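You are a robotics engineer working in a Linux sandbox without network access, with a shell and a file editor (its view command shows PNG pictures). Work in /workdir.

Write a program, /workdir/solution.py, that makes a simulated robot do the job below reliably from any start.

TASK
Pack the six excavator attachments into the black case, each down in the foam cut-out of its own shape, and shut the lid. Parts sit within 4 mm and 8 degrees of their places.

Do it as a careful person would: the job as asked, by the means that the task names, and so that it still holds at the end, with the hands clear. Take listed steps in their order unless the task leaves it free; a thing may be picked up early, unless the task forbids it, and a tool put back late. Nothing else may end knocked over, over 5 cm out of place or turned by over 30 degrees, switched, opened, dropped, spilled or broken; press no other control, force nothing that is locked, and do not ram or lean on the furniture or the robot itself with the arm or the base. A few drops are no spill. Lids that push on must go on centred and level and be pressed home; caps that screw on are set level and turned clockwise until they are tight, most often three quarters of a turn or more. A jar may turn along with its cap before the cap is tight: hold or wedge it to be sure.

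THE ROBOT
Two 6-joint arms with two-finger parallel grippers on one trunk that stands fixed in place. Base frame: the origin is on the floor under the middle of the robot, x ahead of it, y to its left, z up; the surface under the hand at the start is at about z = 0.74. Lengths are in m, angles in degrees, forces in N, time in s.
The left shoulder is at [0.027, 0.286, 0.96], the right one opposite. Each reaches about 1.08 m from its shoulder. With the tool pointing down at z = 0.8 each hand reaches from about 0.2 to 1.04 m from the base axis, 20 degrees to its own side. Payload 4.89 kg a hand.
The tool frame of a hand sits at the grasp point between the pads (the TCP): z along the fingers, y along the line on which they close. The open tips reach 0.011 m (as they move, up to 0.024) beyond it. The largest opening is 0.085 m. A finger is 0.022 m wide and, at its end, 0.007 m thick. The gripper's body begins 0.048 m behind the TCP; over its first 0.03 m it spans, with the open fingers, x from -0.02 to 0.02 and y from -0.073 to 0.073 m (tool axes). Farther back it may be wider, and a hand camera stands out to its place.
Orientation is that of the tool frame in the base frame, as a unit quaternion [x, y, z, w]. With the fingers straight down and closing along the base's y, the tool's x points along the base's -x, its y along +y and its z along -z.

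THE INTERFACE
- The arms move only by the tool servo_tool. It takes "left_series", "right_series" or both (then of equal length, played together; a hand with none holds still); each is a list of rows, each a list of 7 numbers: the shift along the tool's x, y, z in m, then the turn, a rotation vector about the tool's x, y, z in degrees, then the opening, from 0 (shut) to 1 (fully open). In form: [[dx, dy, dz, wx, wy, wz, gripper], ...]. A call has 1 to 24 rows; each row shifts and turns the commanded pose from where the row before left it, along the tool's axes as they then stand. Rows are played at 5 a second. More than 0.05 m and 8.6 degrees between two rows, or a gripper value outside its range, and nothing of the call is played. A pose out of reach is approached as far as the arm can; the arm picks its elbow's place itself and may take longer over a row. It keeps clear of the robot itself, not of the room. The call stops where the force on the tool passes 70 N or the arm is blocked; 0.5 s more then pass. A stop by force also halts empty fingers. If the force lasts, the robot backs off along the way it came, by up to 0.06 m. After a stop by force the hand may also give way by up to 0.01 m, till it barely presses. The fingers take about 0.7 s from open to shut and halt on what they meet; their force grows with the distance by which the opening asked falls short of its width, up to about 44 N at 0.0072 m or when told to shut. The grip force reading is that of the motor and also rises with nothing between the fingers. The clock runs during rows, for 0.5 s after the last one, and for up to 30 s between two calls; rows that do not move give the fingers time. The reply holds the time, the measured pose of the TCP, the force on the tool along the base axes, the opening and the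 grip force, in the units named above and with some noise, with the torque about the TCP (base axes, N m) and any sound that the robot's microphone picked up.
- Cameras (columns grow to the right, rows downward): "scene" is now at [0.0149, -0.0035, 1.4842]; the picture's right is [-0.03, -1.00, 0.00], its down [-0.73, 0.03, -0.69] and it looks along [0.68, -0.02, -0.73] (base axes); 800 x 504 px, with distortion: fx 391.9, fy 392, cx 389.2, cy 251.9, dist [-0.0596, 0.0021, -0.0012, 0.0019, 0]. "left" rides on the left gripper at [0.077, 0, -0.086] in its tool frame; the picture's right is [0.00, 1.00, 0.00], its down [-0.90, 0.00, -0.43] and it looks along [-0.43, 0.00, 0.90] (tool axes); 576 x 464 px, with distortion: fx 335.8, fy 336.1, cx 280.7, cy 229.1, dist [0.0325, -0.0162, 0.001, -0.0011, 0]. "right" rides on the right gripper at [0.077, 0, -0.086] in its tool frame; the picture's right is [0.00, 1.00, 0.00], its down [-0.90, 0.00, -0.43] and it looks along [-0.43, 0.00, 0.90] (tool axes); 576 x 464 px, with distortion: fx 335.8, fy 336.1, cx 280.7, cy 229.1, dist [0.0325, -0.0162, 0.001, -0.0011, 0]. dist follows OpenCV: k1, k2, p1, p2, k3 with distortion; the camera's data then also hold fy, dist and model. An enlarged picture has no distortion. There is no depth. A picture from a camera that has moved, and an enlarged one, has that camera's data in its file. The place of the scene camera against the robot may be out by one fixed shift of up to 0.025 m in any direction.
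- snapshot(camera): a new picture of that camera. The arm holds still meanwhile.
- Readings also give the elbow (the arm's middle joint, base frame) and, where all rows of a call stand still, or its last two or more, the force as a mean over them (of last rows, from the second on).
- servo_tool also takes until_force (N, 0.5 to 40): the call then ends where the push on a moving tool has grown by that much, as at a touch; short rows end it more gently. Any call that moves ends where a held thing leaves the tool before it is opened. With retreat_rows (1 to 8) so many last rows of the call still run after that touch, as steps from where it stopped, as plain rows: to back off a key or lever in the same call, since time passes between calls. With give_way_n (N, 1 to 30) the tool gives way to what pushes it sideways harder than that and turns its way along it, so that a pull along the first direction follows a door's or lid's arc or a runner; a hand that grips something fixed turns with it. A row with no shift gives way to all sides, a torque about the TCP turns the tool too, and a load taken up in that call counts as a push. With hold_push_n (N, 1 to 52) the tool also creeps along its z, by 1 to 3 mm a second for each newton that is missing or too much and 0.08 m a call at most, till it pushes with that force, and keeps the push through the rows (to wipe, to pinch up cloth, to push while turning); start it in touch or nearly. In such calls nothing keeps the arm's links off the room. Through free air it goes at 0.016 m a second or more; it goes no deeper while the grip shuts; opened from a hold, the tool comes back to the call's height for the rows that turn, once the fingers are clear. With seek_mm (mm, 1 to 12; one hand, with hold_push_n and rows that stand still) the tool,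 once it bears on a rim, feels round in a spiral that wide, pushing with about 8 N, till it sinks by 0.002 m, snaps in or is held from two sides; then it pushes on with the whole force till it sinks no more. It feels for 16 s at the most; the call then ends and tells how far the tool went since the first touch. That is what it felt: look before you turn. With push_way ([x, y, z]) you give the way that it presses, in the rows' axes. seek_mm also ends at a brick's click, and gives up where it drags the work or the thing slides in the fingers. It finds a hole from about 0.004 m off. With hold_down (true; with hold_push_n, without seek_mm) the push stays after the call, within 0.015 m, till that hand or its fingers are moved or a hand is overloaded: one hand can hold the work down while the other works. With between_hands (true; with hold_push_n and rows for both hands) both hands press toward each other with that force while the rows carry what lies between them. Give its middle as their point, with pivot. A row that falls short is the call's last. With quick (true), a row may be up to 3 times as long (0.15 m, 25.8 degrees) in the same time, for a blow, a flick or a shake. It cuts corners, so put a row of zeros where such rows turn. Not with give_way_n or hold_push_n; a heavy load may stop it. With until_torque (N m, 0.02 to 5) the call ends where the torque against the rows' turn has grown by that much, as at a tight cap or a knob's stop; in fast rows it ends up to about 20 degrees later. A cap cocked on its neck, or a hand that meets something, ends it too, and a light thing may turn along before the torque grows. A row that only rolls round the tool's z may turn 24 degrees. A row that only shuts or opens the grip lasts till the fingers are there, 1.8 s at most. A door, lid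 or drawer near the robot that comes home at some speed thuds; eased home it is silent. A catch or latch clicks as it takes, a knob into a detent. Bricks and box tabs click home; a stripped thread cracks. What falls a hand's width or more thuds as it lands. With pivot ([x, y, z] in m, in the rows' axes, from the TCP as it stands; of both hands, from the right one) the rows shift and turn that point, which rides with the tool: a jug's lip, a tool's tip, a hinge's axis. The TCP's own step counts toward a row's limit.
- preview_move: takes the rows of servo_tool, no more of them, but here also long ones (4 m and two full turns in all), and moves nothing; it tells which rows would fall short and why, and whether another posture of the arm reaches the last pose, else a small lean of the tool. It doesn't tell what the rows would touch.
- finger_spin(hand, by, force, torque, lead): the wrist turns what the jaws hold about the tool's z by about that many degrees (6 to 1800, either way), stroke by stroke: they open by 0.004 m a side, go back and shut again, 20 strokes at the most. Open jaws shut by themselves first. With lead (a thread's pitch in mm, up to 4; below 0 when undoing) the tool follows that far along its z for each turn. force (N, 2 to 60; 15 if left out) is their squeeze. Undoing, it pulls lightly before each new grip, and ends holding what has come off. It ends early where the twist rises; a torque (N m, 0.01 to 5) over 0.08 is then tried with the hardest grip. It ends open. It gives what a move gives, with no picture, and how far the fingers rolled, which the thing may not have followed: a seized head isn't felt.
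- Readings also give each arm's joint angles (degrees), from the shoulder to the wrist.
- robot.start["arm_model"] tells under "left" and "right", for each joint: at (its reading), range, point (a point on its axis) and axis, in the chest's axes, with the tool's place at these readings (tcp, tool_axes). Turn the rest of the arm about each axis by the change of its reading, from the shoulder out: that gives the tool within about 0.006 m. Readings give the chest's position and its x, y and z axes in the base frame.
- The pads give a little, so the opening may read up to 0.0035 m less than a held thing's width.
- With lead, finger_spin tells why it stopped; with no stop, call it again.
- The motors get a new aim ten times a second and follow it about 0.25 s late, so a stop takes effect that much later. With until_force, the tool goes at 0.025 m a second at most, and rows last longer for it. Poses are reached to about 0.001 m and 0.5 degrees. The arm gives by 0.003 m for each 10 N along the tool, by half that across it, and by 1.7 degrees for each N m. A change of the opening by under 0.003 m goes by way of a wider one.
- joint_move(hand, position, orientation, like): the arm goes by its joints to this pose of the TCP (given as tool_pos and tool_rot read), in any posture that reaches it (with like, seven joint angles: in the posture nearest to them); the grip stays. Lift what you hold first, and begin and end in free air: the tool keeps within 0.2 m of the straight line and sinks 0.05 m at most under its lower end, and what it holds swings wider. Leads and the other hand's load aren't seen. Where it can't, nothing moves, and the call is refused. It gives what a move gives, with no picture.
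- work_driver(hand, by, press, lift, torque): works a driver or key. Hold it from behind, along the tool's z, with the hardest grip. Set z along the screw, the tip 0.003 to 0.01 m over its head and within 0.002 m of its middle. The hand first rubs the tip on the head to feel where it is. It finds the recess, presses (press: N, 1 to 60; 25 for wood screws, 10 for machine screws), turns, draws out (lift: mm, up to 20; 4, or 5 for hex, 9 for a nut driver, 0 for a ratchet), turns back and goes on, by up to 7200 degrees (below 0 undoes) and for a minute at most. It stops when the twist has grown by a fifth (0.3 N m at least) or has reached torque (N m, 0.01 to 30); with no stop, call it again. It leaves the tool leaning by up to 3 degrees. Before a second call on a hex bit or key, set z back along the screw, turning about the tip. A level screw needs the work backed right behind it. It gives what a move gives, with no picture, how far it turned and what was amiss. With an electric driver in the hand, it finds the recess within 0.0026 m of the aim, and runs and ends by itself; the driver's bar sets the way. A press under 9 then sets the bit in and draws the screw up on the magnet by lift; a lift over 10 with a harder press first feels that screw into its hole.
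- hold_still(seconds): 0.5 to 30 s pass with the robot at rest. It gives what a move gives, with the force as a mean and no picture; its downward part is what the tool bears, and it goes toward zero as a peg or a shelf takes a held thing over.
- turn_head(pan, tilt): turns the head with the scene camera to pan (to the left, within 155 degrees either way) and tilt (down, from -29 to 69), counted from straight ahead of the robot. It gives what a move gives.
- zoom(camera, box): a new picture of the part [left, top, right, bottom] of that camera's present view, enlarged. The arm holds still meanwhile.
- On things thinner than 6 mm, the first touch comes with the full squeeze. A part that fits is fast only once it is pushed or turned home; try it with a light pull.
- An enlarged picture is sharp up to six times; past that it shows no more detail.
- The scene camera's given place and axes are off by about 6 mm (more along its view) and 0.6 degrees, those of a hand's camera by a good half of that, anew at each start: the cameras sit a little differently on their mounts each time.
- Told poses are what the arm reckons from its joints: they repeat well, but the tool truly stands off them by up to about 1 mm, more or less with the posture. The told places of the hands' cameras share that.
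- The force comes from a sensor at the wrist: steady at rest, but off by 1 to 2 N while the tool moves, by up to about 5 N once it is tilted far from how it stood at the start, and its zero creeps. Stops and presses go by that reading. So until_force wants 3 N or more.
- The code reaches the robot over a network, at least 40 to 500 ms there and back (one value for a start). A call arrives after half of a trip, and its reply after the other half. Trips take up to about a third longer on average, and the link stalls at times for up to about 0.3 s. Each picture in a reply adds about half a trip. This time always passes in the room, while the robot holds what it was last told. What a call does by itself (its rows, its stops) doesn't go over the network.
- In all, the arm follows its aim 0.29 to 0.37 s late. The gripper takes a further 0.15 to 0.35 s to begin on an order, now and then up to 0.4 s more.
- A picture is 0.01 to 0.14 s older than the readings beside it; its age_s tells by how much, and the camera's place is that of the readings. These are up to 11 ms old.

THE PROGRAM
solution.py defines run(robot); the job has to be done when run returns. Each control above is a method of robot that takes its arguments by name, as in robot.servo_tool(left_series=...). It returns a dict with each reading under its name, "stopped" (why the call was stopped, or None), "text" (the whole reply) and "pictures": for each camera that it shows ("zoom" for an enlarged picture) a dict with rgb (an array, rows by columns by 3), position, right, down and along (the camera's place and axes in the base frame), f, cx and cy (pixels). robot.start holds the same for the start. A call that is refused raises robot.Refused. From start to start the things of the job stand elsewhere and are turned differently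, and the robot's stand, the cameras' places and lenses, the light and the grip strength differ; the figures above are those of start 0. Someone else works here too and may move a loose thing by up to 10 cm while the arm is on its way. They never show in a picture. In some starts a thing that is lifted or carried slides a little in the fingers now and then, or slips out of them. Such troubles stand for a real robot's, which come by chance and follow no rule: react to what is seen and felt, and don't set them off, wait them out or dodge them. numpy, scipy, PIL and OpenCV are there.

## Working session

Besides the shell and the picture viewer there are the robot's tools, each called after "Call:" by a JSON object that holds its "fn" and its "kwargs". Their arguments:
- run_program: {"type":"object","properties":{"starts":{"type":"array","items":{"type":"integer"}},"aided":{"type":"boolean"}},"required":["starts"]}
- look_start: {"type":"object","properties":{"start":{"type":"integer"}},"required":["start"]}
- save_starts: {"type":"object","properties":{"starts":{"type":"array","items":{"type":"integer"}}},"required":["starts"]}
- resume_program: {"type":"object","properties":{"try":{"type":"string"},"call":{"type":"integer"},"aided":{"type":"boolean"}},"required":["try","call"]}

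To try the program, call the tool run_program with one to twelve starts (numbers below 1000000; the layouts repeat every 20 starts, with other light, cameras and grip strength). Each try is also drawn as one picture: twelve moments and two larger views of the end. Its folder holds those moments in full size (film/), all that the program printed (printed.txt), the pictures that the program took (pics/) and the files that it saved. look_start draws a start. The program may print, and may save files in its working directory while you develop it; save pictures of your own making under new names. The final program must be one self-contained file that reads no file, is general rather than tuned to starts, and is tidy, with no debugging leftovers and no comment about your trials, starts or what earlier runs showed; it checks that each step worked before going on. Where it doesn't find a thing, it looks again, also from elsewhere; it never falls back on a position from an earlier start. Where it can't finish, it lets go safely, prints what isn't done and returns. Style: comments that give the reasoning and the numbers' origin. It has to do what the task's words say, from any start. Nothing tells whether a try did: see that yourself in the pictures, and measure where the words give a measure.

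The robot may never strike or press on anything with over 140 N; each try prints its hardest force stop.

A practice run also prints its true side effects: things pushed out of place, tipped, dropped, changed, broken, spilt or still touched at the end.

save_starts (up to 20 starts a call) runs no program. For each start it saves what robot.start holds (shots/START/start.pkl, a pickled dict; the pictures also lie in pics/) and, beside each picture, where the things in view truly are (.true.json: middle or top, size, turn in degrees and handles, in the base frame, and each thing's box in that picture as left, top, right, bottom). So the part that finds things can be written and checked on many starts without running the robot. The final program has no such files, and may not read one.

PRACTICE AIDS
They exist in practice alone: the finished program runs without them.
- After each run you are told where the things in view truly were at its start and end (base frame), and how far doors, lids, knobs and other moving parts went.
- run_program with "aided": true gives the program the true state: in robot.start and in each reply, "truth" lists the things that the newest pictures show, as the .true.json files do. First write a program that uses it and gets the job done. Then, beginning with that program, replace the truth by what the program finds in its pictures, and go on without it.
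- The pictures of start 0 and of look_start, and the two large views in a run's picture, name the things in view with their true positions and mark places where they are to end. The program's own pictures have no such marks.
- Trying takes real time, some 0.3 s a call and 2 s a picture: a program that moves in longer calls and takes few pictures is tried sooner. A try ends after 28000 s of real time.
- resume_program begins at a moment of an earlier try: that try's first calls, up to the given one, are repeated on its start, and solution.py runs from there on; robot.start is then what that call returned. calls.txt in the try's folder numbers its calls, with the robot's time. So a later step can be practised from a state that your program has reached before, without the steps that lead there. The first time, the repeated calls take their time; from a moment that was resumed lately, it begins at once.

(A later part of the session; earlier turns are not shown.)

```bash
cd /workdir && cat src/20_vision.py
```

```text
# ------------------------------------------------------------------ pictures

def told_pose(picture):
    axes = np.c_[picture["right"], picture["down"], picture["along"]]
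    return frame(Rotation.from_matrix(axes).as_matrix(), picture["position"])


class Camera:
    """A camera's lens, its told place on its carrier, and the measured correction of that place."""

    def __init__(self, name, picture, carrier=np.eye(4)):
        self.name = name
        self.f, self.centre = picture["f"], np.array([picture["cx"], picture["cy"]])
        self.size = np.array(picture["rgb"].shape[1::-1])
        self.mount = inv(carrier) @ told_pose(picture)
        self.fix = np.eye(4)

    def pixels(self, carrier, points):
        p = carry(inv(carrier @ self.mount), points)
        return p[:, :2] / np.maximum(p[:, 2:], 0.02) * self.f + self.centre

    def box(self, carrier, points):
        """The part of the picture that holds these points; all of it if they are None or out of sight."""
        if points is not None:
            pixels = self.pixels(carrier, points)
            lo, hi = np.clip(pixels.min(0) - 12, 0, self.size), np.clip(pixels.max(0) + 12, 0, self.size)
            if (hi - lo).min() > 50:
                return np.r_[lo, hi].astype(int).tolist()
        return [0, 0, *self.size.tolist()]


class View:
    """An enlarged picture (these have no distortion). own lists what of the robot stands in it."""

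    def __init__(self, picture, camera, own=()):
        self.camera, self.own = camera, list(own)
        self.rgb, self.told = picture["rgb"], told_pose(picture)
        self.f, self.centre = picture["f"], np.array([picture["cx"], picture["cy"]])
        self.size = np.array(self.rgb.shape[1::-1])
        # The square root evens out the contrast of edges in light and in shade.
        self.smooth = cv2.GaussianBlur(np.sqrt(self.rgb.astype(np.float32) / 255 + 0.01), (0, 0), 0.7)
        self.wood = wood_tone(tones(self.rgb[::4, ::4]))

    @property
    def pose(self):
        return self.told @ self.camera.fix

    def pixels(self, seen):
        """Pixels of points given in the camera's frame, and whether they are in the picture."""
        pixels = seen[:, :2] / np.maximum(seen[:, 2:], 1e-3) * self.f + self.centre
        return pixels, ((pixels > 3) & (pixels < self.size - 4)).all(1) & (seen[:, 2] > 0.02)

    def find_edges(self, pixels, normals, signs, reach):
        """How far along its normal, within reach pixels, each point has an edge, and how strong that is."""
        steps = np.arange(-reach - 1, reach + 1.01, 0.5)
        lines = pixels[:, None] + normals[:, None] * steps[:, None]
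        tangents = (normals[:, ::-1] * (1, -1))[:, None]
        profile = sum(cv2.remap(self.smooth, (lines + k * tangents).astype(np.float32), None, cv2.INTER_LINEAR,
                                borderMode=cv2.BORDER_REPLICATE) for k in range(-2, 3)) / 5
        slope, steps = profile[:, 2:] - profile[:, :-2], steps[2:-2]
        contrast = np.sqrt((slope ** 2).mean(2)) * (signs[:, None] * slope.sum(2) >= 0)
        before, peak, after = contrast[:, :-2], contrast[:, 1:-1], contrast[:, 2:]
        # 0.006 is just above the grain; a near edge is preferred to a somewhat stronger one farther off.
        merit = ((peak > before) & (peak >= after) & (peak > 0.006)) * peak ** 0.7 * np.exp(-1.65 * (steps / reach) ** 2)
        best = np.arange(len(pixels)), merit.argmax(1)
        a, b, c = before[best], peak[best], after[best]
        offset = steps[best[1]] + 0.25 * (a - c) / np.minimum(a - 2 * b + c, -1e-9)
        return np.where(merit[best] > 0, offset, 0), np.minimum(1, b / 0.035) * (merit[best] > 0)


# Colours are told by log(R/G) and log(B/G), which shade does not change. The paints' hues (degrees,
# in that plane, about grey), their tolerance and their least strength were read off pictures.
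PAINTS = {"red": (-9, 19, 0.25), "orange": (-47, 17, 0.6), "yellow": (-80, 15, 0.7), "green": (-146, 30, 0.22),
          "blue": (130, 30, 0.25)}
WOOD_TO_GREY = np.array([-0.11, 0.26])


def tones(rgb):
    r, g, b = np.moveaxis(np.log(rgb.astype(np.float32) + 4), -1, 0)
    return np.stack([r - g, b - g, g], -1)


def wood_tone(tone):
    """The table's tone in a picture; it stands in for the camera's white balance and exposure."""
    wood = (np.abs(tone[..., 0] - 0.13) < 0.14) & (np.abs(tone[..., 1] + 0.31) < 0.16) & (tone[..., 2] > 4.2)
    return np.median(tone[wood], 0) if wood.mean() > 0.03 else np.r_[-WOOD_TO_GREY, 5.2]


def coloured(tone, colour):
    """Which tones, counted from the wood's, are of a colour."""
    off_grey = tone[..., :2] - WOOD_TO_GREY
    strength = np.linalg.norm(off_grey, axis=-1)
    if colour == "grey":  # nearer to grey than to the wood, or darker than any shadow on it
        nearer = tone[..., :2] @ WOOD_TO_GREY > 0.5 * WOOD_TO_GREY @ WOOD_TO_GREY
        return (nearer & (strength < 0.3) & (tone[..., 2] < -0.15)) | ((strength < 0.3) & (tone[..., 2] < -1.1))
    hue, tolerance, least = PAINTS[colour]
    return (np.abs(wrap(np.degrees(np.arctan2(off_grey[..., 1], off_grey[..., 0])) - hue)) < tolerance) & (strength > least)


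class Plan:
    """A picture redrawn from straight above, true to scale on the level z. Rows run along y."""

    def __init__(self, view, middle, half, z, cell, blockers=()):
        self.eye, self.z, self.cell = view.pose[:3, 3], z, cell
        self.corner = np.asarray(middle)[:2] - half
        x, y = np.meshgrid(*(self.corner[k] + np.arange(0, 2 * np.resize(half, 2)[k], cell) for k in (0, 1)))
        pixels, shown = view.pixels(carry(inv(view.pose), np.c_[x.ravel(), y.ravel(), np.full(x.size, z)]))
        self.rgb = cv2.remap(cv2.blur(view.rgb, (3, 3)), pixels.reshape(*x.shape, 2).astype(np.float32), None, cv2.INTER_LINEAR)
        self.tone = tones(self.rgb) - view.wood
        covered = np.zeros(x.shape, np.float32)
        for pose, shape in view.own + list(blockers):
            covered += self.shadow(pose, shape.prisms)
        self.known = shown.reshape(x.shape) & (cv2.blur(covered, (3, 3)) == 0)

    def cells(self, points, corner):
        """Where points appear on the level, in cells from corner."""
        d = points - self.eye
        return (self.eye[:2] + d[:, :2] * (self.z - self.eye[2]) / np.minimum(d[:, 2:], -0.003) - corner) / self.cell

    def shadow(self, pose, prisms):
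        mask = np.zeros(self.rgb.shape[:2], np.float32)
        for prism in prisms:
            hull = cv2.convexHull(self.cells(carry(pose, prism.corners), self.corner).astype(np.float32))
            cv2.fillConvexPoly(mask, np.round(hull * 8).astype(np.int32), 1.0, shift=3)
        return mask


def overlap(image, template):
    return cv2.matchTemplate(image.astype(np.float32), template.astype(np.float32), cv2.TM_CCORR)


def leading(candidates, count, angle=20, distance=0.02):
    """The best few of (score, pose) that differ from each other."""
    kept = []
    for score, pose in sorted(candidates, key=lambda c: -c[0]):
        if all(d > distance or a > angle for d, a in (apart(pose, other) for _, other in kept)):
            kept.append((score, pose))
            if len(kept) == count:
                break
    return kept


# ------------------------------------------------------------------ fitting shapes to edges

class Foam:
    """The edges of the open case: its rim, the empty cut-outs, and the parts in the others. packed
    gives their poses in the case; without them a case that is nearly full has too little to go by."""

    def __init__(self, packed):
        self.names = [name for name in CUT_OUTS if name not in packed]
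        self.parts = [(packed[part.name], part.shape) for part in PARTS if part.name in packed]
        loops = [(CUT_OUTS[name], z, name) for name in self.names for z in (FOAM, FLOOR)]
        loops += [(np.array(rect(-x, x, -y, y)) * MM, RIM, name)
                  for name, (x, y) in (("inside", RIM_INSIDE), ("outside", RIM_OUTSIDE))]
        self.loops = []
        for outline, z, name in loops:
            corners = np.c_[outline, np.full(len(outline), z * MM)]
            self.loops.append((name, z, *along_edges(corners, np.roll(corners, -1, 0), 2 * MM)[1:]))

    def edges(self, eye):
        """As Shape.edges. Going out of a loop it gets darker from a cut-out's light floor, and lighter
        from its wall to the foam's top and from the foam to the rim."""
        found = []
        for name, z, points, ways in self.loops:
            rise = (eye - points) / (eye - points)[:, 2:]
            outward = rise[:, 0] * ways[:, 1] - rise[:, 1] * ways[:, 0]  # above 0: seen from outside the loop
            if name == "inside":
                seen, sign = outward > 0.02, 1
            elif name == "outside":
                seen, sign = outward < -0.02, 0
            elif z == FLOOR:
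                seen, sign = (outward < -0.08) & within(CUT_OUTS[name], points + rise * (FOAM - FLOOR) * MM), -1
            else:
                seen, sign = (outward > 0.02) | (outward < -0.1), -np.sign(outward)
            seen &= ~hidden(points, eye, self.parts)
            found.append((points[seen], ways[seen], np.ones(seen.sum()), (sign + 0 * outward)[seen]))
        for pose, shape in self.parts:  # they have play, so they count for less
            others = [(np.eye(4), BASE)] + [other for other in self.parts if other[1] is not shape]
            points, ways, weights, signs = (column[::3] for column in visible_edges(eye, shape, pose, others))
            found.append((carry(pose, points), ways @ pose[:3, :3].T, 0.7 * weights, signs))
        return tuple(np.concatenate(column) for column in zip(*found))


def hidden(points, eye, blockers):
    """Which points lie behind blockers, a list of (pose, shape)."""
    mask = np.zeros(len(points), bool)
    sight = unit(points - eye)
    for pose, shape in blockers:
        near = ~mask & (np.linalg.norm(np.cross(sight, carry(pose, shape.middle) - eye), axis=1) < shape.radius + 3 * MM)
        if near.any():
            mask[near] = shape.hides(carry(inv(pose), points[near]), carry(inv(pose), eye), 1.5 * MM)
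    return mask


def visible_edges(eye, shape, pose, blockers):
    edges = shape.edges(carry(inv(pose), eye))
    free = ~hidden(carry(pose, edges[0]), eye, blockers)
    return [column[free] for column in edges]


def spread(mm, degrees):
    return np.r_[np.resize(mm, 3) * MM, np.radians(np.resize(degrees, 3))]


# support: the share of its edges in sight that the picture bears out (0.6 to 0.9 where a thing is, under
# 0.45 where it is not); seen: how many edge points are in sight.
Fit = namedtuple("Fit", "pose support seen")


def edge_misses(view, shape, poses, reach, blockers):
    """For each edge point in sight of the shape at poses[0]: how far (m) the picture's edge lies from it, that
    edge's strength, the point's weight, a pixel's size there, and how far it moves for each of the other poses."""
    edges = visible_edges(view.pose[:3, 3], shape, poses[0], view.own + list(blockers))
    to_camera = inv(view.pose) @ poses
    pixels, shown = view.pixels(carry(to_camera[0], edges[0]))
    if not shown.any():
        return np.zeros((0, 3 + len(poses)))
    points, ways, weights, signs, pixels = (column[shown] for column in (*edges, pixels))
    normals = unit(view.pixels(carry(to_camera[0], points + 1e-4 * ways))[0] - pixels)[:, ::-1] * (-1, 1)
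    pixel = np.median(carry(to_camera[0], points)[:, 2]) / view.f
    offsets, strengths = view.find_edges(pixels, normals, signs, max(2.5, reach / pixel))
    moves = [((view.pixels(carry(T, points))[0] - pixels) * normals).sum(1) * pixel for T in to_camera[1:]]
    return np.column_stack([offsets * pixel, strengths, weights, np.full(len(points), pixel), *moves])


def fit(views, shape, guess, freedom, reach, blockers=(), axes=None):
    """Lays a shape's edges on those of one or more pictures. It may move by about freedom along and about
    axes (its own if None). The search for edges narrows from reach to 1 mm."""
    axes = guess if axes is None else axes
    held, x = inv(axes) @ guess, np.zeros(6)
    for width in np.r_[np.geomspace(reach, 1 * MM, 1 + int(2.5 * np.log2(reach / MM))), 1 * MM]:
        poses = np.array([axes @ twist(x + dx) @ held for dx in np.eye(7)[:, 1:] * 1e-6])
        table = np.vstack([edge_misses(view, shape, poses, width, blockers) for view in views])
        if len(table) < 10:
            return Fit(guess, 0.0, 0)
        (offsets, strengths, weights, pixel), slopes = table[:, :4].T, table[:, 4:] / 1e-6
        dx = np.zeros(6)
        for _ in range(4):
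            # Neighbouring points err alike, so each counts as good to 0.5 mm only; far misses fade out.
            misses = slopes @ dx - offsets
            w = weights * strengths / (1 + (misses / np.maximum(0.45 * width, pixel)) ** 2) ** 2
            w /= np.maximum(0.5 * MM, pixel) ** 2
            dx = np.linalg.solve((slopes.T * w) @ slopes + np.diag(freedom ** -2.0),
                                 slopes.T @ (w * offsets) - x / freedom ** 2)
        x = x + dx
    borne = weights * strengths * (np.abs(misses) < np.maximum(0.6 * MM, pixel))
    return Fit(axes @ twist(x) @ held, borne.sum() / max(weights.sum(), 30), len(table))


# ------------------------------------------------------------------ finding things

# The part of the table that the arms reach with the tool pointing down: middle and half lengths.
WORK_MIDDLE, WORK_HALF = np.array([0.72, 0.0]), np.array([0.4, 0.68])


def relief(grey, known, cell):
    """Brightness against that of the surroundings, about 2 cm around."""
    def blur(image):
        return cv2.GaussianBlur(image.astype(np.float32), (0, 0), 0.018 / cell)
    return np.clip(grey - blur(grey * known) / np.maximum(blur(known), 1e-3), -0.6, 0.6) * known


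def find_case(view, foam, table_z, near=None):
    """Looks for the pattern of dark foam, bright rim and light cut-out floors, then fits their edges."""
    cell, half = 3 * MM, 0.2
    middle, reach = (WORK_MIDDLE, np.array([0.5, 0.6])) if near is None else (near[:2, 3], half + 0.14)
    plan = Plan(view, middle, reach, table_z + FOAM * MM, cell)
    image = relief(plan.tone[..., 2], plan.known, cell)
    size = (int(2 * half / cell),) * 2
    candidates = []
    for yaw in np.arange(0, 360, 4) if near is None else yaw_of(near) + np.arange(-44, 45, 4):
        case = flat(*middle, table_z, yaw)

        def drawn(outline, z):
            cells = plan.cells(carry(case, np.c_[outline, np.full(len(outline), z * MM)]), middle - half)
            return cv2.fillPoly(np.zeros(size, np.float32), [np.round(cells * 8).astype(np.int32)], 1.0, shift=3)
        whole, inside = (drawn(np.array(rect(-x, x, -y, y)) * MM, RIM) for x, y in (RIM_OUTSIDE, RIM_INSIDE))
        floors = sum(drawn(CUT_OUTS[name], FOAM) * drawn(CUT_OUTS[name], FLOOR) for name in foam.names)
        filled = sum(drawn(CUT_OUTS[name], FOAM) for name in CUT_OUTS if name not in foam.names)
        window = whole * (1 - filled)
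        pattern = relief(whole - inside + 0.7 * floors, window > 0, cell)
        score = overlap(image, pattern) / np.sqrt((overlap(image ** 2, window) + 20) * (pattern ** 2).sum())
        _, best, _, at = cv2.minMaxLoc(score)
        candidates.append((best, flat(*(plan.corner + np.array(at) * cell + half), table_z, yaw)))

    def best_fit(poses, reach):
        # The height is left free: the head camera's told place may be out by 25 mm.
        fits = [fit([view], foam, pose, spread(20, (0.5, 0.5, 5)), reach, [(lid_frame(pose), LID)]) for pose in poses]
        return max(fits, key=lambda f: f.support * min(f.seen, 400))
    best = best_fit([pose for _, pose in leading(candidates, 3)], 8 * MM)
    if best.support < 0.7:  # the rim's two edges lie 7 mm apart and can be taken for each other
        starts = [best.pose, level(best.pose, table_z)]
        best = best_fit([pose @ shift(*way) for pose in starts for way in [(0, 0), *ring(0, 0, 5.5 * MM, 6)]], 3 * MM)
    return best


def paint_in(plan, colour, case):
    """Where a plan shows a part's colour. On the case, grey counts only where it is lighter than the foam
    and less beige than the cut-outs' floors."""
    paint = coloured(plan.tone, colour) & plan.known
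    if colour == "grey":
        on_case = cv2.dilate(plan.shadow(case, BASE_BOXES), np.ones((3, 3))) * plan.known > 0
        foam = np.median(plan.tone[on_case, 2]) if on_case.any() else 0
        paint &= ~on_case | ((plan.tone[..., 2] > foam + 0.25) & (plan.tone[..., 1] > WOOD_TO_GREY[1] - 0.06))
    return paint


def blobs(view, part, case, blockers, middle, half):
    """Places where the picture has a patch of the part's colour and about its size, largest first."""
    cell, speck = 2.5 * MM, 5 if part.colour == "grey" else 2  # the case's rim is grey too, but narrow
    plan = Plan(view, middle, half, case[2, 3] + FOAM * MM, cell, blockers)
    mask = cv2.morphologyEx(paint_in(plan, part.colour, case).astype(np.uint8), cv2.MORPH_OPEN, np.ones((speck, speck)))
    _, _, stats, centres = cv2.connectedComponentsWithStats(cv2.morphologyEx(mask, cv2.MORPH_CLOSE, np.ones((3, 3))))
    area = stats[1:, cv2.CC_STAT_AREA] * cell ** 2
    # The parts show 2 to 70 square cm of paint, by how they lie and by the slant of the view.
    return [plan.corner + centres[1 + i] * cell for i in np.argsort(-area) if 1.2e-4 * speck ** 2 / 4 < area[i] < 1.2e-2]


class Clues:
    """What a picture shows of a part around a place, in layers on a grid of 2 mm: edges in eight
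    directions, the part's paint, bare metal, and what is in sight. A pose is tried on all cells at once."""
    CELL, HALF, SLACK = 2 * MM, 0.12, 0.03

    def __init__(self, view, part, place, case, blockers):
        self.part, self.case, self.eye = part, case, view.pose[:3, 3]
        self.plan = plan = Plan(view, place, self.HALF + self.SLACK, case[2, 3] + FOAM * MM, self.CELL / 2, blockers)
        self.place = np.r_[place, plan.z]
        dx, dy = (cv2.Sobel(np.sqrt(plan.rgb / np.float32(255) + 0.01), -1, k, 1 - k, scale=0.25) for k in (1, 0))
        slopes = [np.sqrt(((dy * np.cos(a) - dx * np.sin(a)) ** 2).mean(2)) for a in np.arange(8) * np.pi / 8]
        # An edge counts 2 mm to each side, and for less where edges crowd.
        edges = [np.clip((slopes[k] - slopes[k - 4]) / 0.04, 0, 1) * plan.known for k in range(8)]
        edges = [cv2.blur(cv2.dilate(e, np.ones((4, 4))), (3, 3)) for e in edges]
        layers = [e - 0.5 * cv2.blur(e, (21, 21)) for e in edges]
        metal = coloured(plan.tone, "grey") * plan.known * (1 - 0.5 * plan.shadow(case, BASE_BOXES))  # foam is grey too
        layers += [paint_in(plan, part.colour, case), metal, plan.known]
        layers = np.array([cv2.resize(np.float32(layer), None, fx=0.5, fy=0.5, interpolation=cv2.INTER_AREA) for layer in layers])
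        self.windows = sliding_window_view(layers, (int(2 * self.SLACK / self.CELL) + 1,) * 2, (1, 2))

    def cells(self, points):
        return self.plan.cells(points, self.place[:2] - self.HALF) / 2

    def total(self, layer, points):
        """The sum of a layer's values under the points, for each shift of them."""
        columns, rows = np.clip(np.round(self.cells(points)), 0, self.windows.shape[1] - 1).astype(int).T
        return self.windows[layer, rows, columns].sum(0)

    def likeness(self, pose, patches):
        """1 where outline and colour cover each other exactly. What is out of sight counts a quarter
        against it, so that an outline cannot win by lying there."""
        paint, metal, outside = (carry(pose, points) for points in patches)
        hits, whole = self.total(8, paint) + self.total(9, metal), np.r_[paint, metal]
        return 2 * hits / (0.25 * len(whole) + 0.75 * self.total(10, whole) + hits + self.total(8, np.r_[metal, outside]))

    def resting(self, attitude, place):
        """The part in this attitude on the table or the foam, with its middle on the line of sight through place."""
        shape = self.part.shape
        middle, foot = carry(attitude, shape.middle), carry(attitude, shape.corners)[:, 2].min()
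        z = self.case[2, 3] + np.interp(off_case(self.case, place), (0, 0.03), (FOAM * MM, 0)) + middle[2] - foot
        return shift(*(self.eye + (place - self.eye) * (z - self.eye[2]) / (place[2] - self.eye[2]) - middle)) @ attitude

    def matches(self, attitudes, spins=(0,)):
        """(score, pose) for each attitude, spun about the line of sight by each of spins."""
        shape, found = self.part.shape, []
        spins = [twist(np.r_[0, 0, 0, unit(self.eye - self.place) * np.radians(spin)]) for spin in spins]
        for attitude in attitudes:
            eye = carry(inv(self.resting(attitude, self.place)), self.eye)
            patches, edges = shape.patches(eye), shape.edges(eye)
            points, ways = (column[::1 + len(column) // 90] for column in edges[:2])
            for spin in spins:
                pose = self.resting(spin @ attitude, self.place)
                d = self.cells(carry(pose, points + 1e-4 * ways)) - self.cells(carry(pose, points))
                directions = np.round(np.arctan2(d[:, 1], d[:, 0]) * 8 / np.pi).astype(int) % 8
                score = self.likeness(pose, patches) + 1.5 * self.total(directions, carry(pose, points)) / len(points)
                _, best, _, at = cv2.minMaxLoc(score)
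                found.append((best, self.resting(pose, self.place + np.r_[np.array(at) * self.CELL - self.SLACK, 0])))
        return found

    def judge(self, pose):
        """The likeness at this very pose, and the share of the part that is in sight."""
        patches = self.part.shape.patches(carry(inv(pose), self.eye))
        whole, unshifted = carry(pose, np.vstack(patches[:2])), (self.windows.shape[3] // 2,) * 2
        return self.likeness(pose, patches)[unshifted], self.total(10, whole)[unshifted] / len(whole)


def off_case(case, points):
    """How far points lie outside the case's outline, seen from above; below 0 inside."""
    return (np.abs(carry(inv(case), points)[..., :2]) - np.array(RIM_OUTSIDE) * MM).max(-1)


def refine(views, part, guess, case, blockers):
    """Fits a part's edges, starting from guess. One picture tells distance and tilt less well than the rest,
    so off the case it is taken to touch the table, and to stand level unless another pose fits clearly better."""
    shape, table_z, blockers = part.shape, case[2, 3], [*blockers, (case, BASE)]

    def height(pose):
        return carry(pose, shape.corners)[:, 2].min() - table_z

    def lowered(pose):
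        ray = unit(carry(pose, shape.middle) - views[0].pose[:3, 3])
        way = (0, 0, 1) + 25 * ray * ray[2]  # the error along the line of sight is some five times that across it
        return shift(*-way / way[2] * height(pose)) @ pose
    free = Fit(guess, 0.0, 0)
    for _ in range(4):  # a guess that is well off takes several rounds
        last, free = free, fit(views, shape, free.pose, spread(8, 8), 5 * MM, blockers, free.pose @ shift(*shape.middle))
        if free.support < max(0.3, last.support + 0.02) or free.support > 0.75:
            break
    if off_case(case, carry(free.pose, shape.corners)).min() < 0 and 8 * MM < height(free.pose) < 0.065:
        return free
    for start in (guess, free.pose):
        if tilt_of(start) < 10:
            standing = fit(views, shape, level(lowered(start), table_z), spread((8, 8, 0.5), (0.3, 0.3, 8)), 4 * MM, blockers)
            if standing.support > free.support - 0.05:
                return standing
    return Fit(lowered(free.pose), free.support * (abs(height(free.pose)) < 0.03), free.seen)


# merit is 1.05 to 1.5 where a part is, and mostly under 1 where it is not.
Find = namedtuple("Find", "pose support merit")


def find_part(view, part, place, case, blockers, any_way=False):
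    """Poses near place in which the part may stand upright or, if asked, lie in any way; the best first."""
    clues = Clues(view, part, place, case, blockers)
    yaws = [0] if len(part.turns) > 2 else np.arange(0, 360 / len(part.turns), 7.5)
    matches = leading(clues.matches([turn("z", yaw) for yaw in yaws]), 3)
    poses = [pose for score, pose in matches if score > matches[0][0] - 0.1]
    if any_way:  # 160 sides lie 16 degrees apart
        facing = frame(Rotation.align_vectors([unit(clues.eye - clues.place)], [(0, 0, 1)])[0].as_matrix())
        poses += [pose for _, pose in leading(clues.matches(facing @ sides(160), np.arange(0, 360, 9)), 16)]
    finds = []
    for pose, support, _ in (refine([view], part, pose, case, blockers) for pose in poses):
        likeness, shown = clues.judge(pose)
        # A corner of an outline fits many things. An upright part is likelier than one that
        # looks much the same upside down.
        finds.append(Find(pose, support, 0.6 * likeness + support - 1.5 * max(0, 0.8 - shown) - tilt_of(pose) / 1600))
    return sorted(finds, key=lambda f: -f.merit)


def lid_angle(view, case, angles):
    """The lid's angle, searched around the given ones, and its support."""
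    only_hinge = spread(0.7, (3, 0.1, 0.1))
    best = max((fit([view], LID, lid_frame(case, angle), only_hinge, 5 * MM, [(case, BASE)]) for angle in angles),
               key=lambda f: f.support ** 2 * f.seen)  # one edge alone would fit at many angles
    lid = inv(case) @ best.pose
    return np.degrees(np.arctan2(lid[1, 2], lid[2, 2])), best.support


def calibrate(sightings, table_z):
    """Corrects the hand cameras' places from (view, the case's pose as it found it); gives the case's pose.
    Seen with the hand turned various ways, the case stays put only if the correction is right."""
    cameras = list(dict.fromkeys(view.camera for view, _ in sightings))
    seen = [inv(view.pose) @ pose for view, pose in sightings]
    middle = np.mean([pose[:3, 3] for _, pose in sightings], 0)
    # Upright views cannot tell the table's height from a camera's, so the given height stands
    # unless they differ from it by more than the camera can be off.
    guess = flat(*middle[:2], table_z if abs(middle[2] - table_z) < 0.01 else middle[2], yaw_of(sightings[0][1]))

    def misfit(x):
        case, fixes = guess @ twist(x[:6]), x[6:].reshape(-1, 6)
        errors = [untwist(inv(case) @ view.told @ twist(fixes[cameras.index(view.camera)]) @ pose)
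                  for (view, _), pose in zip(sightings, seen)]
        return np.r_[x[:6] / spread((50, 50, 0.3), (0.03, 0.03, 10)), (fixes / spread(3, 0.4)).ravel(),
                     (np.array(errors) / spread(0.5, 0.12)).ravel()]
    x = least_squares(misfit, np.zeros(6 + 6 * len(cameras)), loss="soft_l1", f_scale=2, x_scale=0.003).x
    for camera, fix in zip(cameras, x[6:].reshape(-1, 6)):
        camera.fix = twist(fix)
    return guess @ twist(x[:6])
```

```bash
cd /workdir && cat src/30_arm.py src/40_motion.py
```

```text
# ------------------------------------------------------------------ the arms and their room

FULL_OPENING = 0.085
DOWN = frame(np.diag([-1.0, 1.0, -1.0]))  # the tool pointing down, its camera on the robot's side


def tip_reach(opening):
    """How far the fingertips pass the TCP: the 57 mm links swing them from 24 mm (shut) to 11 mm (open)."""
    return 0.0243 - 0.057 + np.sqrt(0.057 ** 2 - (opening / 2 - 0.006) ** 2)


FINGER_BALLS = 20  # so many of the hand's balls, the first, are the fingers themselves


def hand_balls(opening):
    """Balls (x, y, z, radius) in the tool frame that cover the gripper, read off pictures of its sides."""
    u, t, k = opening / 2 / MM, tip_reach(opening) / MM, opening / FULL_OPENING
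    balls = [(x, s * (u + y), t, 0) for s in (1, -1) for x in (-11, 11) for y in (0, 7)]
    balls += [(x, s * (u + 6.5), t - z, 7) for s in (1, -1) for x in (-5, 5) for z in (11, 24, 37)]
    for s in (1, -1):
        outer = np.linspace((u + 22, t - 48), (55 + 9 * k, -62 - 24 * k), 4)
        inner = np.linspace((u + 6, t - 46), (13, -76), 3)
        balls += [(0, s * y, z, 9) for y, z in outer]
        balls += [(x, s * y, z, 8) for y, z in inner for x in (-11, 11)]
        balls += [(0, s * 22, -85, 21)]
    balls += [(0, 0, -68, 21), (81, 0, -102, 21), (55, 0, -118, 10), (-42, 0, -95, 17), (-42, 0, -110, 17),
              (-41, 0, -177, 7)]
    balls += [(0, 0, z, 39.5) for z in range(-125, -270, -18)]
    return np.array(balls) * MM


def finger_shape(opening):
    """The fingers as the hand's own camera sees them: what they may hide."""
    u, t = opening / 2 / MM, tip_reach(opening) / MM
    prisms = [box(-21, 21, -45, 45, -100, -47)]
    for s in (1, -1):
        prisms += [box(-11.2, 11.2, s * u, s * (u + 13), t - 42, t),
                   Prism("x", -20, 20, [(s * (u - 3), t - 40), (s * (u + 30), t - 38), (s * 75, -90), (s * 5, -75)])]
    return Shape(prisms, 1.0)


class Arm:
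    """Closed-form kinematics of one arm in the posture it starts in: elbow up, wrist towards the robot."""

    def __init__(self, model, chest):
        point, axis = np.array(model["point"]) + chest, np.array(model["axis"])

        def across(a, b):
            return np.linalg.norm(np.cross(point[a] - point[b], axis[1]))
        self.shoulder = np.r_[point[0, :2], point[1, 2]]
        self.upper, self.fore = across(3, 1), across(4, 3)
        self.offset = (point[5] - point[0]) @ axis[1]
        self.wrist = abs((point[6] - point[5]) @ axis[5])
        self.tool = abs((np.array(model["tcp"]) + chest - point[5]) @ axis[6])

    def solve(self, tools):
        """For tool poses: reach to spare (m; below 0 if there is no sound posture), the last joint's
        angle and balls that cover the wrist, the forearm and the elbow."""
        z = tools[:, :3, 2]
        centre = tools[:, :3, 3] - self.tool * z
        d = centre - self.shoulder
        radius = np.maximum(np.hypot(d[:, 0], d[:, 1]), 0.15)
        heading = np.arctan2(d[:, 1], d[:, 0]) - np.arcsin(self.offset / radius)
        ahead = np.c_[np.cos(heading), np.sin(heading), 0 * heading]
        left = np.c_[-np.sin(heading), np.cos(heading), 0 * heading]
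        link = unit(np.cross(z, left))
        wrist2 = centre - self.wrist * link
        wrist1 = wrist2 - self.offset * left
        span = wrist1 - self.shoulder
        length = np.linalg.norm(span, axis=1)
        spare = self.upper + self.fore - length
        cosine = np.clip((self.upper ** 2 + length ** 2 - self.fore ** 2) / (2 * self.upper * length), -1, 1)
        way = unit(span)
        elbow = self.shoulder + self.upper * (way * cosine[:, None] + np.cross(way, left) * np.sqrt(1 - cosine ** 2)[:, None])
        roll = np.degrees(np.arctan2(-(tools[:, :3, 1] * link).sum(1), -(tools[:, :3, 0] * link).sum(1)))
        # Not sound: the last joint near its stop (175 degrees), the tool near the wrist's axis or folded
        # back on the forearm, or the arm folded up close to the trunk.
        sound = ((np.abs(roll) < 170) & (np.abs((z * left).sum(1)) < 0.8) & (length > 0.25)
                 & ((z * unit(wrist1 - elbow)).sum(1) > -0.6) & ((link * ahead).sum(1) > -0.2))
        outward = -np.sign(self.offset) * left
        # Generous radii, since the wrist's sensor does not feel what these links touch: the housings
        # are 79 to 116 mm thick and stand 55 mm past their joints.
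        chains = [(centre, wrist2 - 0.02 * link, 8, 0.048), (wrist2, wrist1 + 0.02 * outward, 9, 0.05),
                  (wrist1, elbow, 16, 0.061), (elbow, elbow - 0.16 * outward, 4, 0.065)]
        balls = [np.c_[a + (b - a) * t, np.full(len(z), r)] for a, b, n, r in chains for t in np.linspace(0, 1, n)]
        return np.where(sound, spare, -1.0), roll, np.stack(balls, 1)


class Obstacles:
    """Boxes (the bounds of prisms, each in its own frame) and the table's top."""

    def __init__(self, table_z, groups):
        self.table_z = table_z
        self.groups = []
        for pose, prisms in groups:
            lo, hi = (np.array([bound(p.corners, 0) for p in prisms]) for bound in (np.min, np.max))
            self.groups.append((inv(pose), (lo + hi) / 2, (hi - lo) / 2, lo.min(0), hi.max(0)))

    def room(self, balls, enough=0.03):
        """The gap between each ball and the nearest obstacle; gaps over enough are not told apart."""
        flat_balls = balls.reshape(-1, 4)
        gap = np.minimum(flat_balls[:, 2] - flat_balls[:, 3] - self.table_z, enough)
        for to_local, middle, half, lo, hi in self.groups:
            p = carry(to_local, flat_balls[:, :3])
            near = np.flatnonzero(np.maximum(lo - p, p - hi).max(1) < flat_balls[:, 3] + enough)
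            d = np.abs(p[near, None] - middle) - half
            distance = np.linalg.norm(np.maximum(d, 0), axis=2) + np.minimum(d.max(2), 0)
            gap[near] = np.minimum(gap[near], distance.min(1) - flat_balls[near, 3])
        return gap.reshape(balls.shape[:-1])


def placed(tools, balls):
    centres = np.einsum("nij,kj->nki", tools[:, :3, :3], balls[:, :3]) + tools[:, None, :3, 3]
    return np.concatenate([centres, np.broadcast_to(balls[:, 3:], centres.shape[:2] + (1,))], 2)


def grip_frame(grip, flip, lean):
    """The tool's pose in the part's frame. It may lean about the line on which the fingers close; the tips
    then go up by as much as their lower corner dips, and as far on, to keep the pads' touch centred."""
    lean_sine = np.sin(np.radians(lean))
    return (flat(grip.x * MM, grip.y * MM, grip.z * MM, grip.direction - 90 + flip) @ DOWN
            @ shift(11 * MM * lean_sine, 0, -11 * MM * abs(lean_sine)) @ turn("y", lean) @ shift(z=-tip_reach(grip.width * MM)))


def grips_all_round(part):
    """Grips from every side, for a part that has toppled: (tool pose in the part's frame, width, penalty).
    They close like its usual grips, or across its thickness, wherever the pads find two faces opposite."""
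    shape, centre = part.shape, part.shape.centre()
    steps = np.arange(-shape.radius - 0.02, shape.radius + 0.02, 1.5 * MM)
    grid = np.array(list(itertools.product(steps, [0], steps)))
    bases = [turn("z", t) @ flat(grip.x * MM, grip.y * MM, centre[2], grip.direction - 90)
             for grip in part.grips for t in part.turns if t < 180] + [shift(*centre) @ turn("x", 90)]
    for base in bases:
        ends = carry(base, grid - (0, 0.08, 0)), carry(base, grid + (0, 0.08, 0))
        # How far the part reaches to each side, along the closing line.
        faces = np.array([np.max([prism.crossing(*ends[::s]) for prism in shape.prisms], 0) * 0.16 - 0.08 for s in (1, -1)])
        for around, depth in itertools.product(range(0, 360, 15), (-10 * MM, -3 * MM, 4 * MM)):
            tips = turn("y", around) @ shift(z=depth)
            x, _, z = carry(inv(tips), grid).T
            pad, passed = (np.abs(x) < 11 * MM) & (z < 0), (np.abs(x) < 14 * MM) & (z < 3 * MM)
            reach = faces[:, pad].max(1)
            touch = pad & (z > -37 * MM) & (faces > reach[:, None] - 1.1 * MM).all(0)  # the pads give that much
            area, width = touch.sum() * 1.5 ** 2, reach.sum()  # square mm, m
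            if area < 60 or not 0.015 < width < 0.07 or (faces[:, passed].max(1) > reach + 3 * MM).any():
                continue
            off_centre = np.linalg.norm((grid[touch].mean(0) - carry(inv(base), centre))[::2])
            for flip in (0, 180):
                tool = base @ tips @ shift(0, (reach[0] - reach[1]) / 2, -tip_reach(width)) @ turn("z", flip)
                knuckles = placed(tool[None], hand_balls(width)[FINGER_BALLS:])
                if Obstacles(-1.0, [(np.eye(4), shape.prisms)]).room(knuckles).min() > 0:
                    yield tool, width, 200 / area + off_centre / 0.005


@lru_cache(None)
def landings(shape):
    """For a shape that is let go on a table: a tree of directions in it that may point down, and a cost for
    each, from the tilt that it ends in and from how far it falls. It tips until its centre sinks no more."""
    arms = shape.corners - shape.centre()
    downs = ends = -sides(2000)[:, 2, :3]
    for step in np.radians(np.geomspace(3, 0.3, 200)):
        lowest = arms[(ends @ arms.T).argmax(1)]
        ends = unit(ends - step * unit(lowest - (lowest * ends).sum(1, keepdims=True) * ends))
    tilt, fall = np.degrees(np.arccos(np.clip([-ends[:, 2], (ends * downs).sum(1)], -1, 1)))
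    return cKDTree(downs), (tilt + 30 * (tilt > 20)) / 5 + fall / 6


# ------------------------------------------------------------------ moving

class Setback(Exception):
    """A step did not work out. It can be tried again from what the cameras then show."""


def to_chart(tool, near_yaw):
    """A tool pose as place, yaw (the one nearest near_yaw) and lean. On straight lines in these six
    numbers a thing that is held level stays level."""
    turned = Rotation.from_matrix((tool @ DOWN)[:3, :3])
    yaw = near_yaw + wrap(2 * np.degrees(np.arctan2(*turned.as_quat()[2:])) - near_yaw)
    return np.r_[tool[:3, 3], yaw, np.degrees((Rotation.from_euler("z", -yaw, degrees=True) * turned).as_rotvec()[:2])]


def from_chart(q):
    zero = np.zeros(len(q))
    turned = (Rotation.from_rotvec(np.radians(np.c_[zero, zero, q[:, 3]]))
              * Rotation.from_rotvec(np.radians(np.c_[q[:, 4:], zero])))
    tools = np.tile(np.eye(4), (len(q), 1, 1))
    tools[:, :3, :3], tools[:, :3, 3] = turned.as_matrix(), q[:, :3]
    return tools @ DOWN


def through(corners, step, degrees):
    """Points at most step and degrees apart on the lines through corners in the chart, without the first."""
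    d = np.diff(corners, axis=0)
    counts = np.maximum(np.linalg.norm(d[:, :3], axis=1) / step, (np.abs(d[:, 3]) + np.linalg.norm(d[:, 4:], axis=1)) / degrees)
    return np.vstack([np.linspace(a, b, 2 + int(count))[1:] for a, b, count in zip(corners, corners[1:], counts)])


class Space:
    """The room that one hand has, with its fingers at some opening and perhaps a load: (pose in the tool, shape)."""

    def __init__(self, arm, obstacles, opening, load=None):
        self.arm, self.obstacles, self.balls = arm, obstacles, hand_balls(opening)
        if load is not None:
            points = carry(load[0], load[1].points[::12])
            self.balls = np.r_[self.balls, np.c_[points, np.zeros(len(points))]]

    def gaps(self, tools):
        """At each tool pose: the fingers' gap, that of all the rest, the reach to spare and the last joint's angle."""
        tools = np.reshape(tools, (-1, 4, 4))
        spare, roll, links = self.arm.solve(tools)
        gaps = self.obstacles.room(np.concatenate([placed(tools, self.balls), links], 1), 0.06)
        return gaps[:, :FINGER_BALLS].min(1), gaps[:, FINGER_BALLS:].min(1), spare, roll

    def room(self, tools):
        """The least gap at each tool pose, or -1 where the arm cannot take it."""
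        fingers, rest, spare, _ = self.gaps(tools)
        return np.where(spare > 3 * MM, np.minimum(fingers, rest), -1.0)

    def strain(self, tools):
        """How awkward each tool pose is, from 0 to infinite. The fingers are placed to 1 mm and may come that
        near to things; the rest needs 7 mm and should have 20. Spare reach leaves room for corrections."""
        fingers, rest, spare, roll = self.gaps(tools)
        cost = (np.maximum(0, 5 - fingers / MM) + np.maximum(0, 20 - rest / MM) * 0.6
                + np.maximum(0, 35 - spare / MM) * 0.2 + (roll / 130) ** 2)
        return np.where((fingers > 1 * MM) & (rest > 7 * MM) & (spare > 6 * MM), cost, np.inf).reshape(np.shape(tools)[:-2])

    def chart(self, tool):
        """The last joint does not turn full circle, so the yaw is counted the way that it turns."""
        return to_chart(tool, self.arm.solve(tool[None])[1][0])


class Route:
    """A short way from start to goal that keeps margin off everything, or near ends that have less room, as
    much as they have. With a load, hazard weights the way's length by the places that it leads over."""

    def __init__(self, space, start, goal, margin, hazard=None):
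        self.space, self.margin, self.hazard = space, margin, hazard
        self.ends = np.array([space.chart(start), space.chart(goal)])
        self.end_room = np.maximum(space.room([start, goal]), -0.01) - 1.5 * MM

    def clear(self, q):
        away = np.linalg.norm(q[:, None, :3] - self.ends[:, :3], axis=2)
        return self.space.room(from_chart(q)) >= np.minimum(self.margin, (self.end_room + 0.1 * away).min(1))

    def free(self, corners):
        return self.clear(through(corners, 0.012, 5)).all()

    def cost(self, a, b, weighted=True):
        d, weight = b - a, 1
        if self.hazard and weighted:  # a load that falls aslant is likelier to topple
            q = np.linspace(a, b, 15)[1::2]
            weight = (self.hazard(q[..., :3]) + ((q[..., 4:] - self.ends[1, 4:]) ** 2).sum(-1) / 12 ** 2).mean(0)
        return weight * np.linalg.norm(d * np.repeat((1, 0.001), 3), axis=-1) + 2 * np.abs(d[..., 2]) + 0.005

    def network(self):
        """Poses over and behind both ends and on a grid, each in three attitudes, and the legs between them."""
        ends, table_z = self.ends, self.space.obstacles.table_z
        places = [tool[:3, 3] + (0, 0, up) - back * tool[:3, 2] for tool in from_chart(ends)
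                  for up, back in ((0.015, 0), (0.03, 0), (0.06, 0), (0.12, 0), (0, 0.04), (0, 0.1), (0, 0.2))]
        low = max(ends[:, 2].min(), table_z + 0.06)
        heights = np.r_[low + np.array([0, 0.028, 0.05]), table_z + np.array([0.17, 0.25, 0.33, 0.41])]
        places += itertools.product(np.arange(0.35, 1.0, 0.08), np.arange(-0.48, 0.5, 0.08), heights)
        nodes = np.array([np.r_[place, q[3:]] for q in (*ends, ends.mean(0)) for place in places])
        nodes = np.r_[ends, nodes[self.clear(nodes)]]
        legs = cKDTree(nodes[:, :3]).query_pairs(0.25, output_type="ndarray")
        d = nodes[legs[:, 0]] - nodes[legs[:, 1]]
        length, turned = np.linalg.norm(d[:, :3], axis=1), d[:, 3:].any(1)
        return nodes, legs[(legs[:, 0] < 2) | (length < np.where(turned, 1e-6, 0.125))]

    def search(self, nodes, legs, weighted=False):
        """The cheapest way through a network. Only the legs that it would use are checked."""
        graph, checked = csr_matrix((self.cost(*nodes[legs.T], weighted), legs.T), (len(nodes),) * 2), set()
        while True:
            before = dijkstra(graph, directed=False, indices=0, return_predecessors=True)[1]
            if before[1] < 0:
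                raise Setback("a hand has no free way")
            path = [1]
            while path[0]:
                path.insert(0, before[path[0]])
            legs = {tuple(sorted(leg)) for leg in zip(path, path[1:])} - checked
            checked |= legs
            blocked = [leg for leg in legs if not self.free(nodes[list(leg)])]
            if not blocked:
                return nodes[path]
            for leg in blocked:
                graph[leg] = np.inf

    def total(self, corners):
        return self.cost(corners[:-1], corners[1:]).sum()

    def cut_short(self, corners):
        if len(corners) < 3:
            return corners
        k = next((k for k in range(len(corners) - 1, 1, -1)
                  if self.total(corners[[0, k]]) < 1.01 * self.total(corners[:k + 1]) and self.free(corners[[0, k]])), 1)
        return np.r_[corners[:1], self.cut_short(corners[k:])]

    def drawn_in(self, corners):
        """The grid is coarse, and there may be only 7 cm of table in front of the lid. So the corners are shaken,
        a few at a time, and stay where the way is still free and costs less."""
        corners = np.r_[corners[:1], through(corners, 0.1, 90)]
        random = np.random.default_rng(0)
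        for size in np.geomspace(1.5, 0.4, 1500 * (len(corners) > 2)):
            first = random.integers(len(corners) - 2)
            stretch = corners[first:first + random.integers(3, 6)]
            trial = stretch.copy()
            trial[1:-1] += size * random.normal(size=6) * (0.012, 0.012, 0.004, 12, 5, 5) * (random.random(6) < 0.6)
            if self.total(trial) < self.total(stretch) - 0.003 and self.free(trial):
                stretch[:] = trial
        return corners

    def corners(self):
        if not self.hazard:
            return self.ends if self.free(self.ends) else self.cut_short(self.search(*self.network()))
        # Which side of the lid is best shows only when the ways have been drawn in.
        network = self.network()
        ways = [self.drawn_in(self.cut_short(self.search(*network, weighted))) for weighted in (False, True)]
        return self.cut_short(min(ways, key=self.total))


class Hand:
    def __init__(self, robot, name):
        self.robot, self.name = robot, name
        self.side = 1 if name == "left" else -1
        self.arm = Arm(robot.start["arm_model"][name], np.array(robot.start["chest position"]))
        self.read(robot.start)
        self.aim, self.asked = self.pose, min(self.opening, FULL_OPENING)
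        self.camera = Camera(name, robot.start["pictures"][name], self.pose)
        self.track = []  # the places that it has been sent to

    def read(self, reply):
        self.pose = frame(Rotation.from_quat(reply[self.name + "_tool_rot"]).as_matrix(), reply[self.name + "_tool_pos"])
        self.opening = reply[self.name + "_opening"]

    def play(self, tools, openings=None, **options):
        """One row for each tool pose, and one more to come to rest. Tells whether it got to the last."""
        openings = [self.asked] * len(tools) if openings is None else list(openings)
        steps = list(zip([*tools, tools[-1]], [*openings, openings[-1]]))
        for first in range(0, len(steps), 24):
            rows = []
            for tool, self.asked in steps[first:first + 24]:
                step = untwist(inv(self.aim) @ tool)
                # What passes a row's limits (50 mm, 8.6 degrees) is left to the next row.
                step /= max(1, np.linalg.norm(step[:3]) / 0.0495, np.linalg.norm(step[3:]) / np.radians(8.5))
                rows.append([*step[:3].tolist(), *np.degrees(step[3:]).tolist(), min(1.0, float(self.asked) / FULL_OPENING)])
                self.aim = self.aim @ twist(step)
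                self.track.append(tool[:2, 3])
            reply = self.robot.servo_tool(**{self.name + "_series": rows}, **options)
            self.read(reply)
            # Rows count from the last aim, which the arm meets to 1 mm and 0.5 degrees. If it is
            # farther off, or was stopped, the aim is taken from the readings.
            distance, angle = apart(self.pose, self.aim)
            self.aim = frame((self.pose if angle > 0.7 else self.aim)[:3, :3],
                             (self.pose if distance > 1.3 * MM or reply["stopped"] else self.aim)[:3, 3])
            if reply["stopped"] or distance > 0.012 or angle > 3 or "leant on" in reply["text"]:
                return False
        return True

    def move(self, tool, step=0.04, **options):
        """A short, straight move."""
        start = to_chart(self.aim, 0)
        return self.play(from_chart(through([start, to_chart(tool, start[3])], step, 8)), **options)

    def follow(self, corners, step):
        """Each corner is given twice, so that the arm, which lags, does not cut it."""
        if not self.play(from_chart(through(np.repeat(corners, 2, 0)[1:-1], step, 8))):
            raise Setback(f"the {self.name} hand was stopped on its way")

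    def travel(self, goal, space, margin=0.02):
        self.follow(Route(space, self.aim, goal, margin).corners(), 0.048)

    def fingers(self, opening):
        """Opens or shuts, and gives the fingers time: they start late by up to 0.75 s."""
        self.play([self.aim] * 3, [opening] * 3)

    def holding(self):
        """Shut fingers that are still apart have a part between them: the thinnest hold is 22 mm."""
        return self.asked == 0 and self.opening > 8 * MM

    def look(self, points=None):
        picture = self.robot.zoom(camera=self.name, box=self.camera.box(self.pose, points))["pictures"]["zoom"]
        return View(picture, self.camera, [(self.pose, finger_shape(self.opening))])

    def boxes(self):
        """The hand, wrist and forearm as obstacles for the other hand."""
        links = self.arm.solve(self.pose[None])[2][0]
        groups = [placed(self.pose[None], hand_balls(self.opening))[0]] + np.array_split(links, 8)
        bounds = [np.c_[(g[:, :3] - g[:, 3:]).min(0), (g[:, :3] + g[:, 3:]).max(0)] / MM for g in groups]
        return [box(*b.ravel()) for b in bounds]
```

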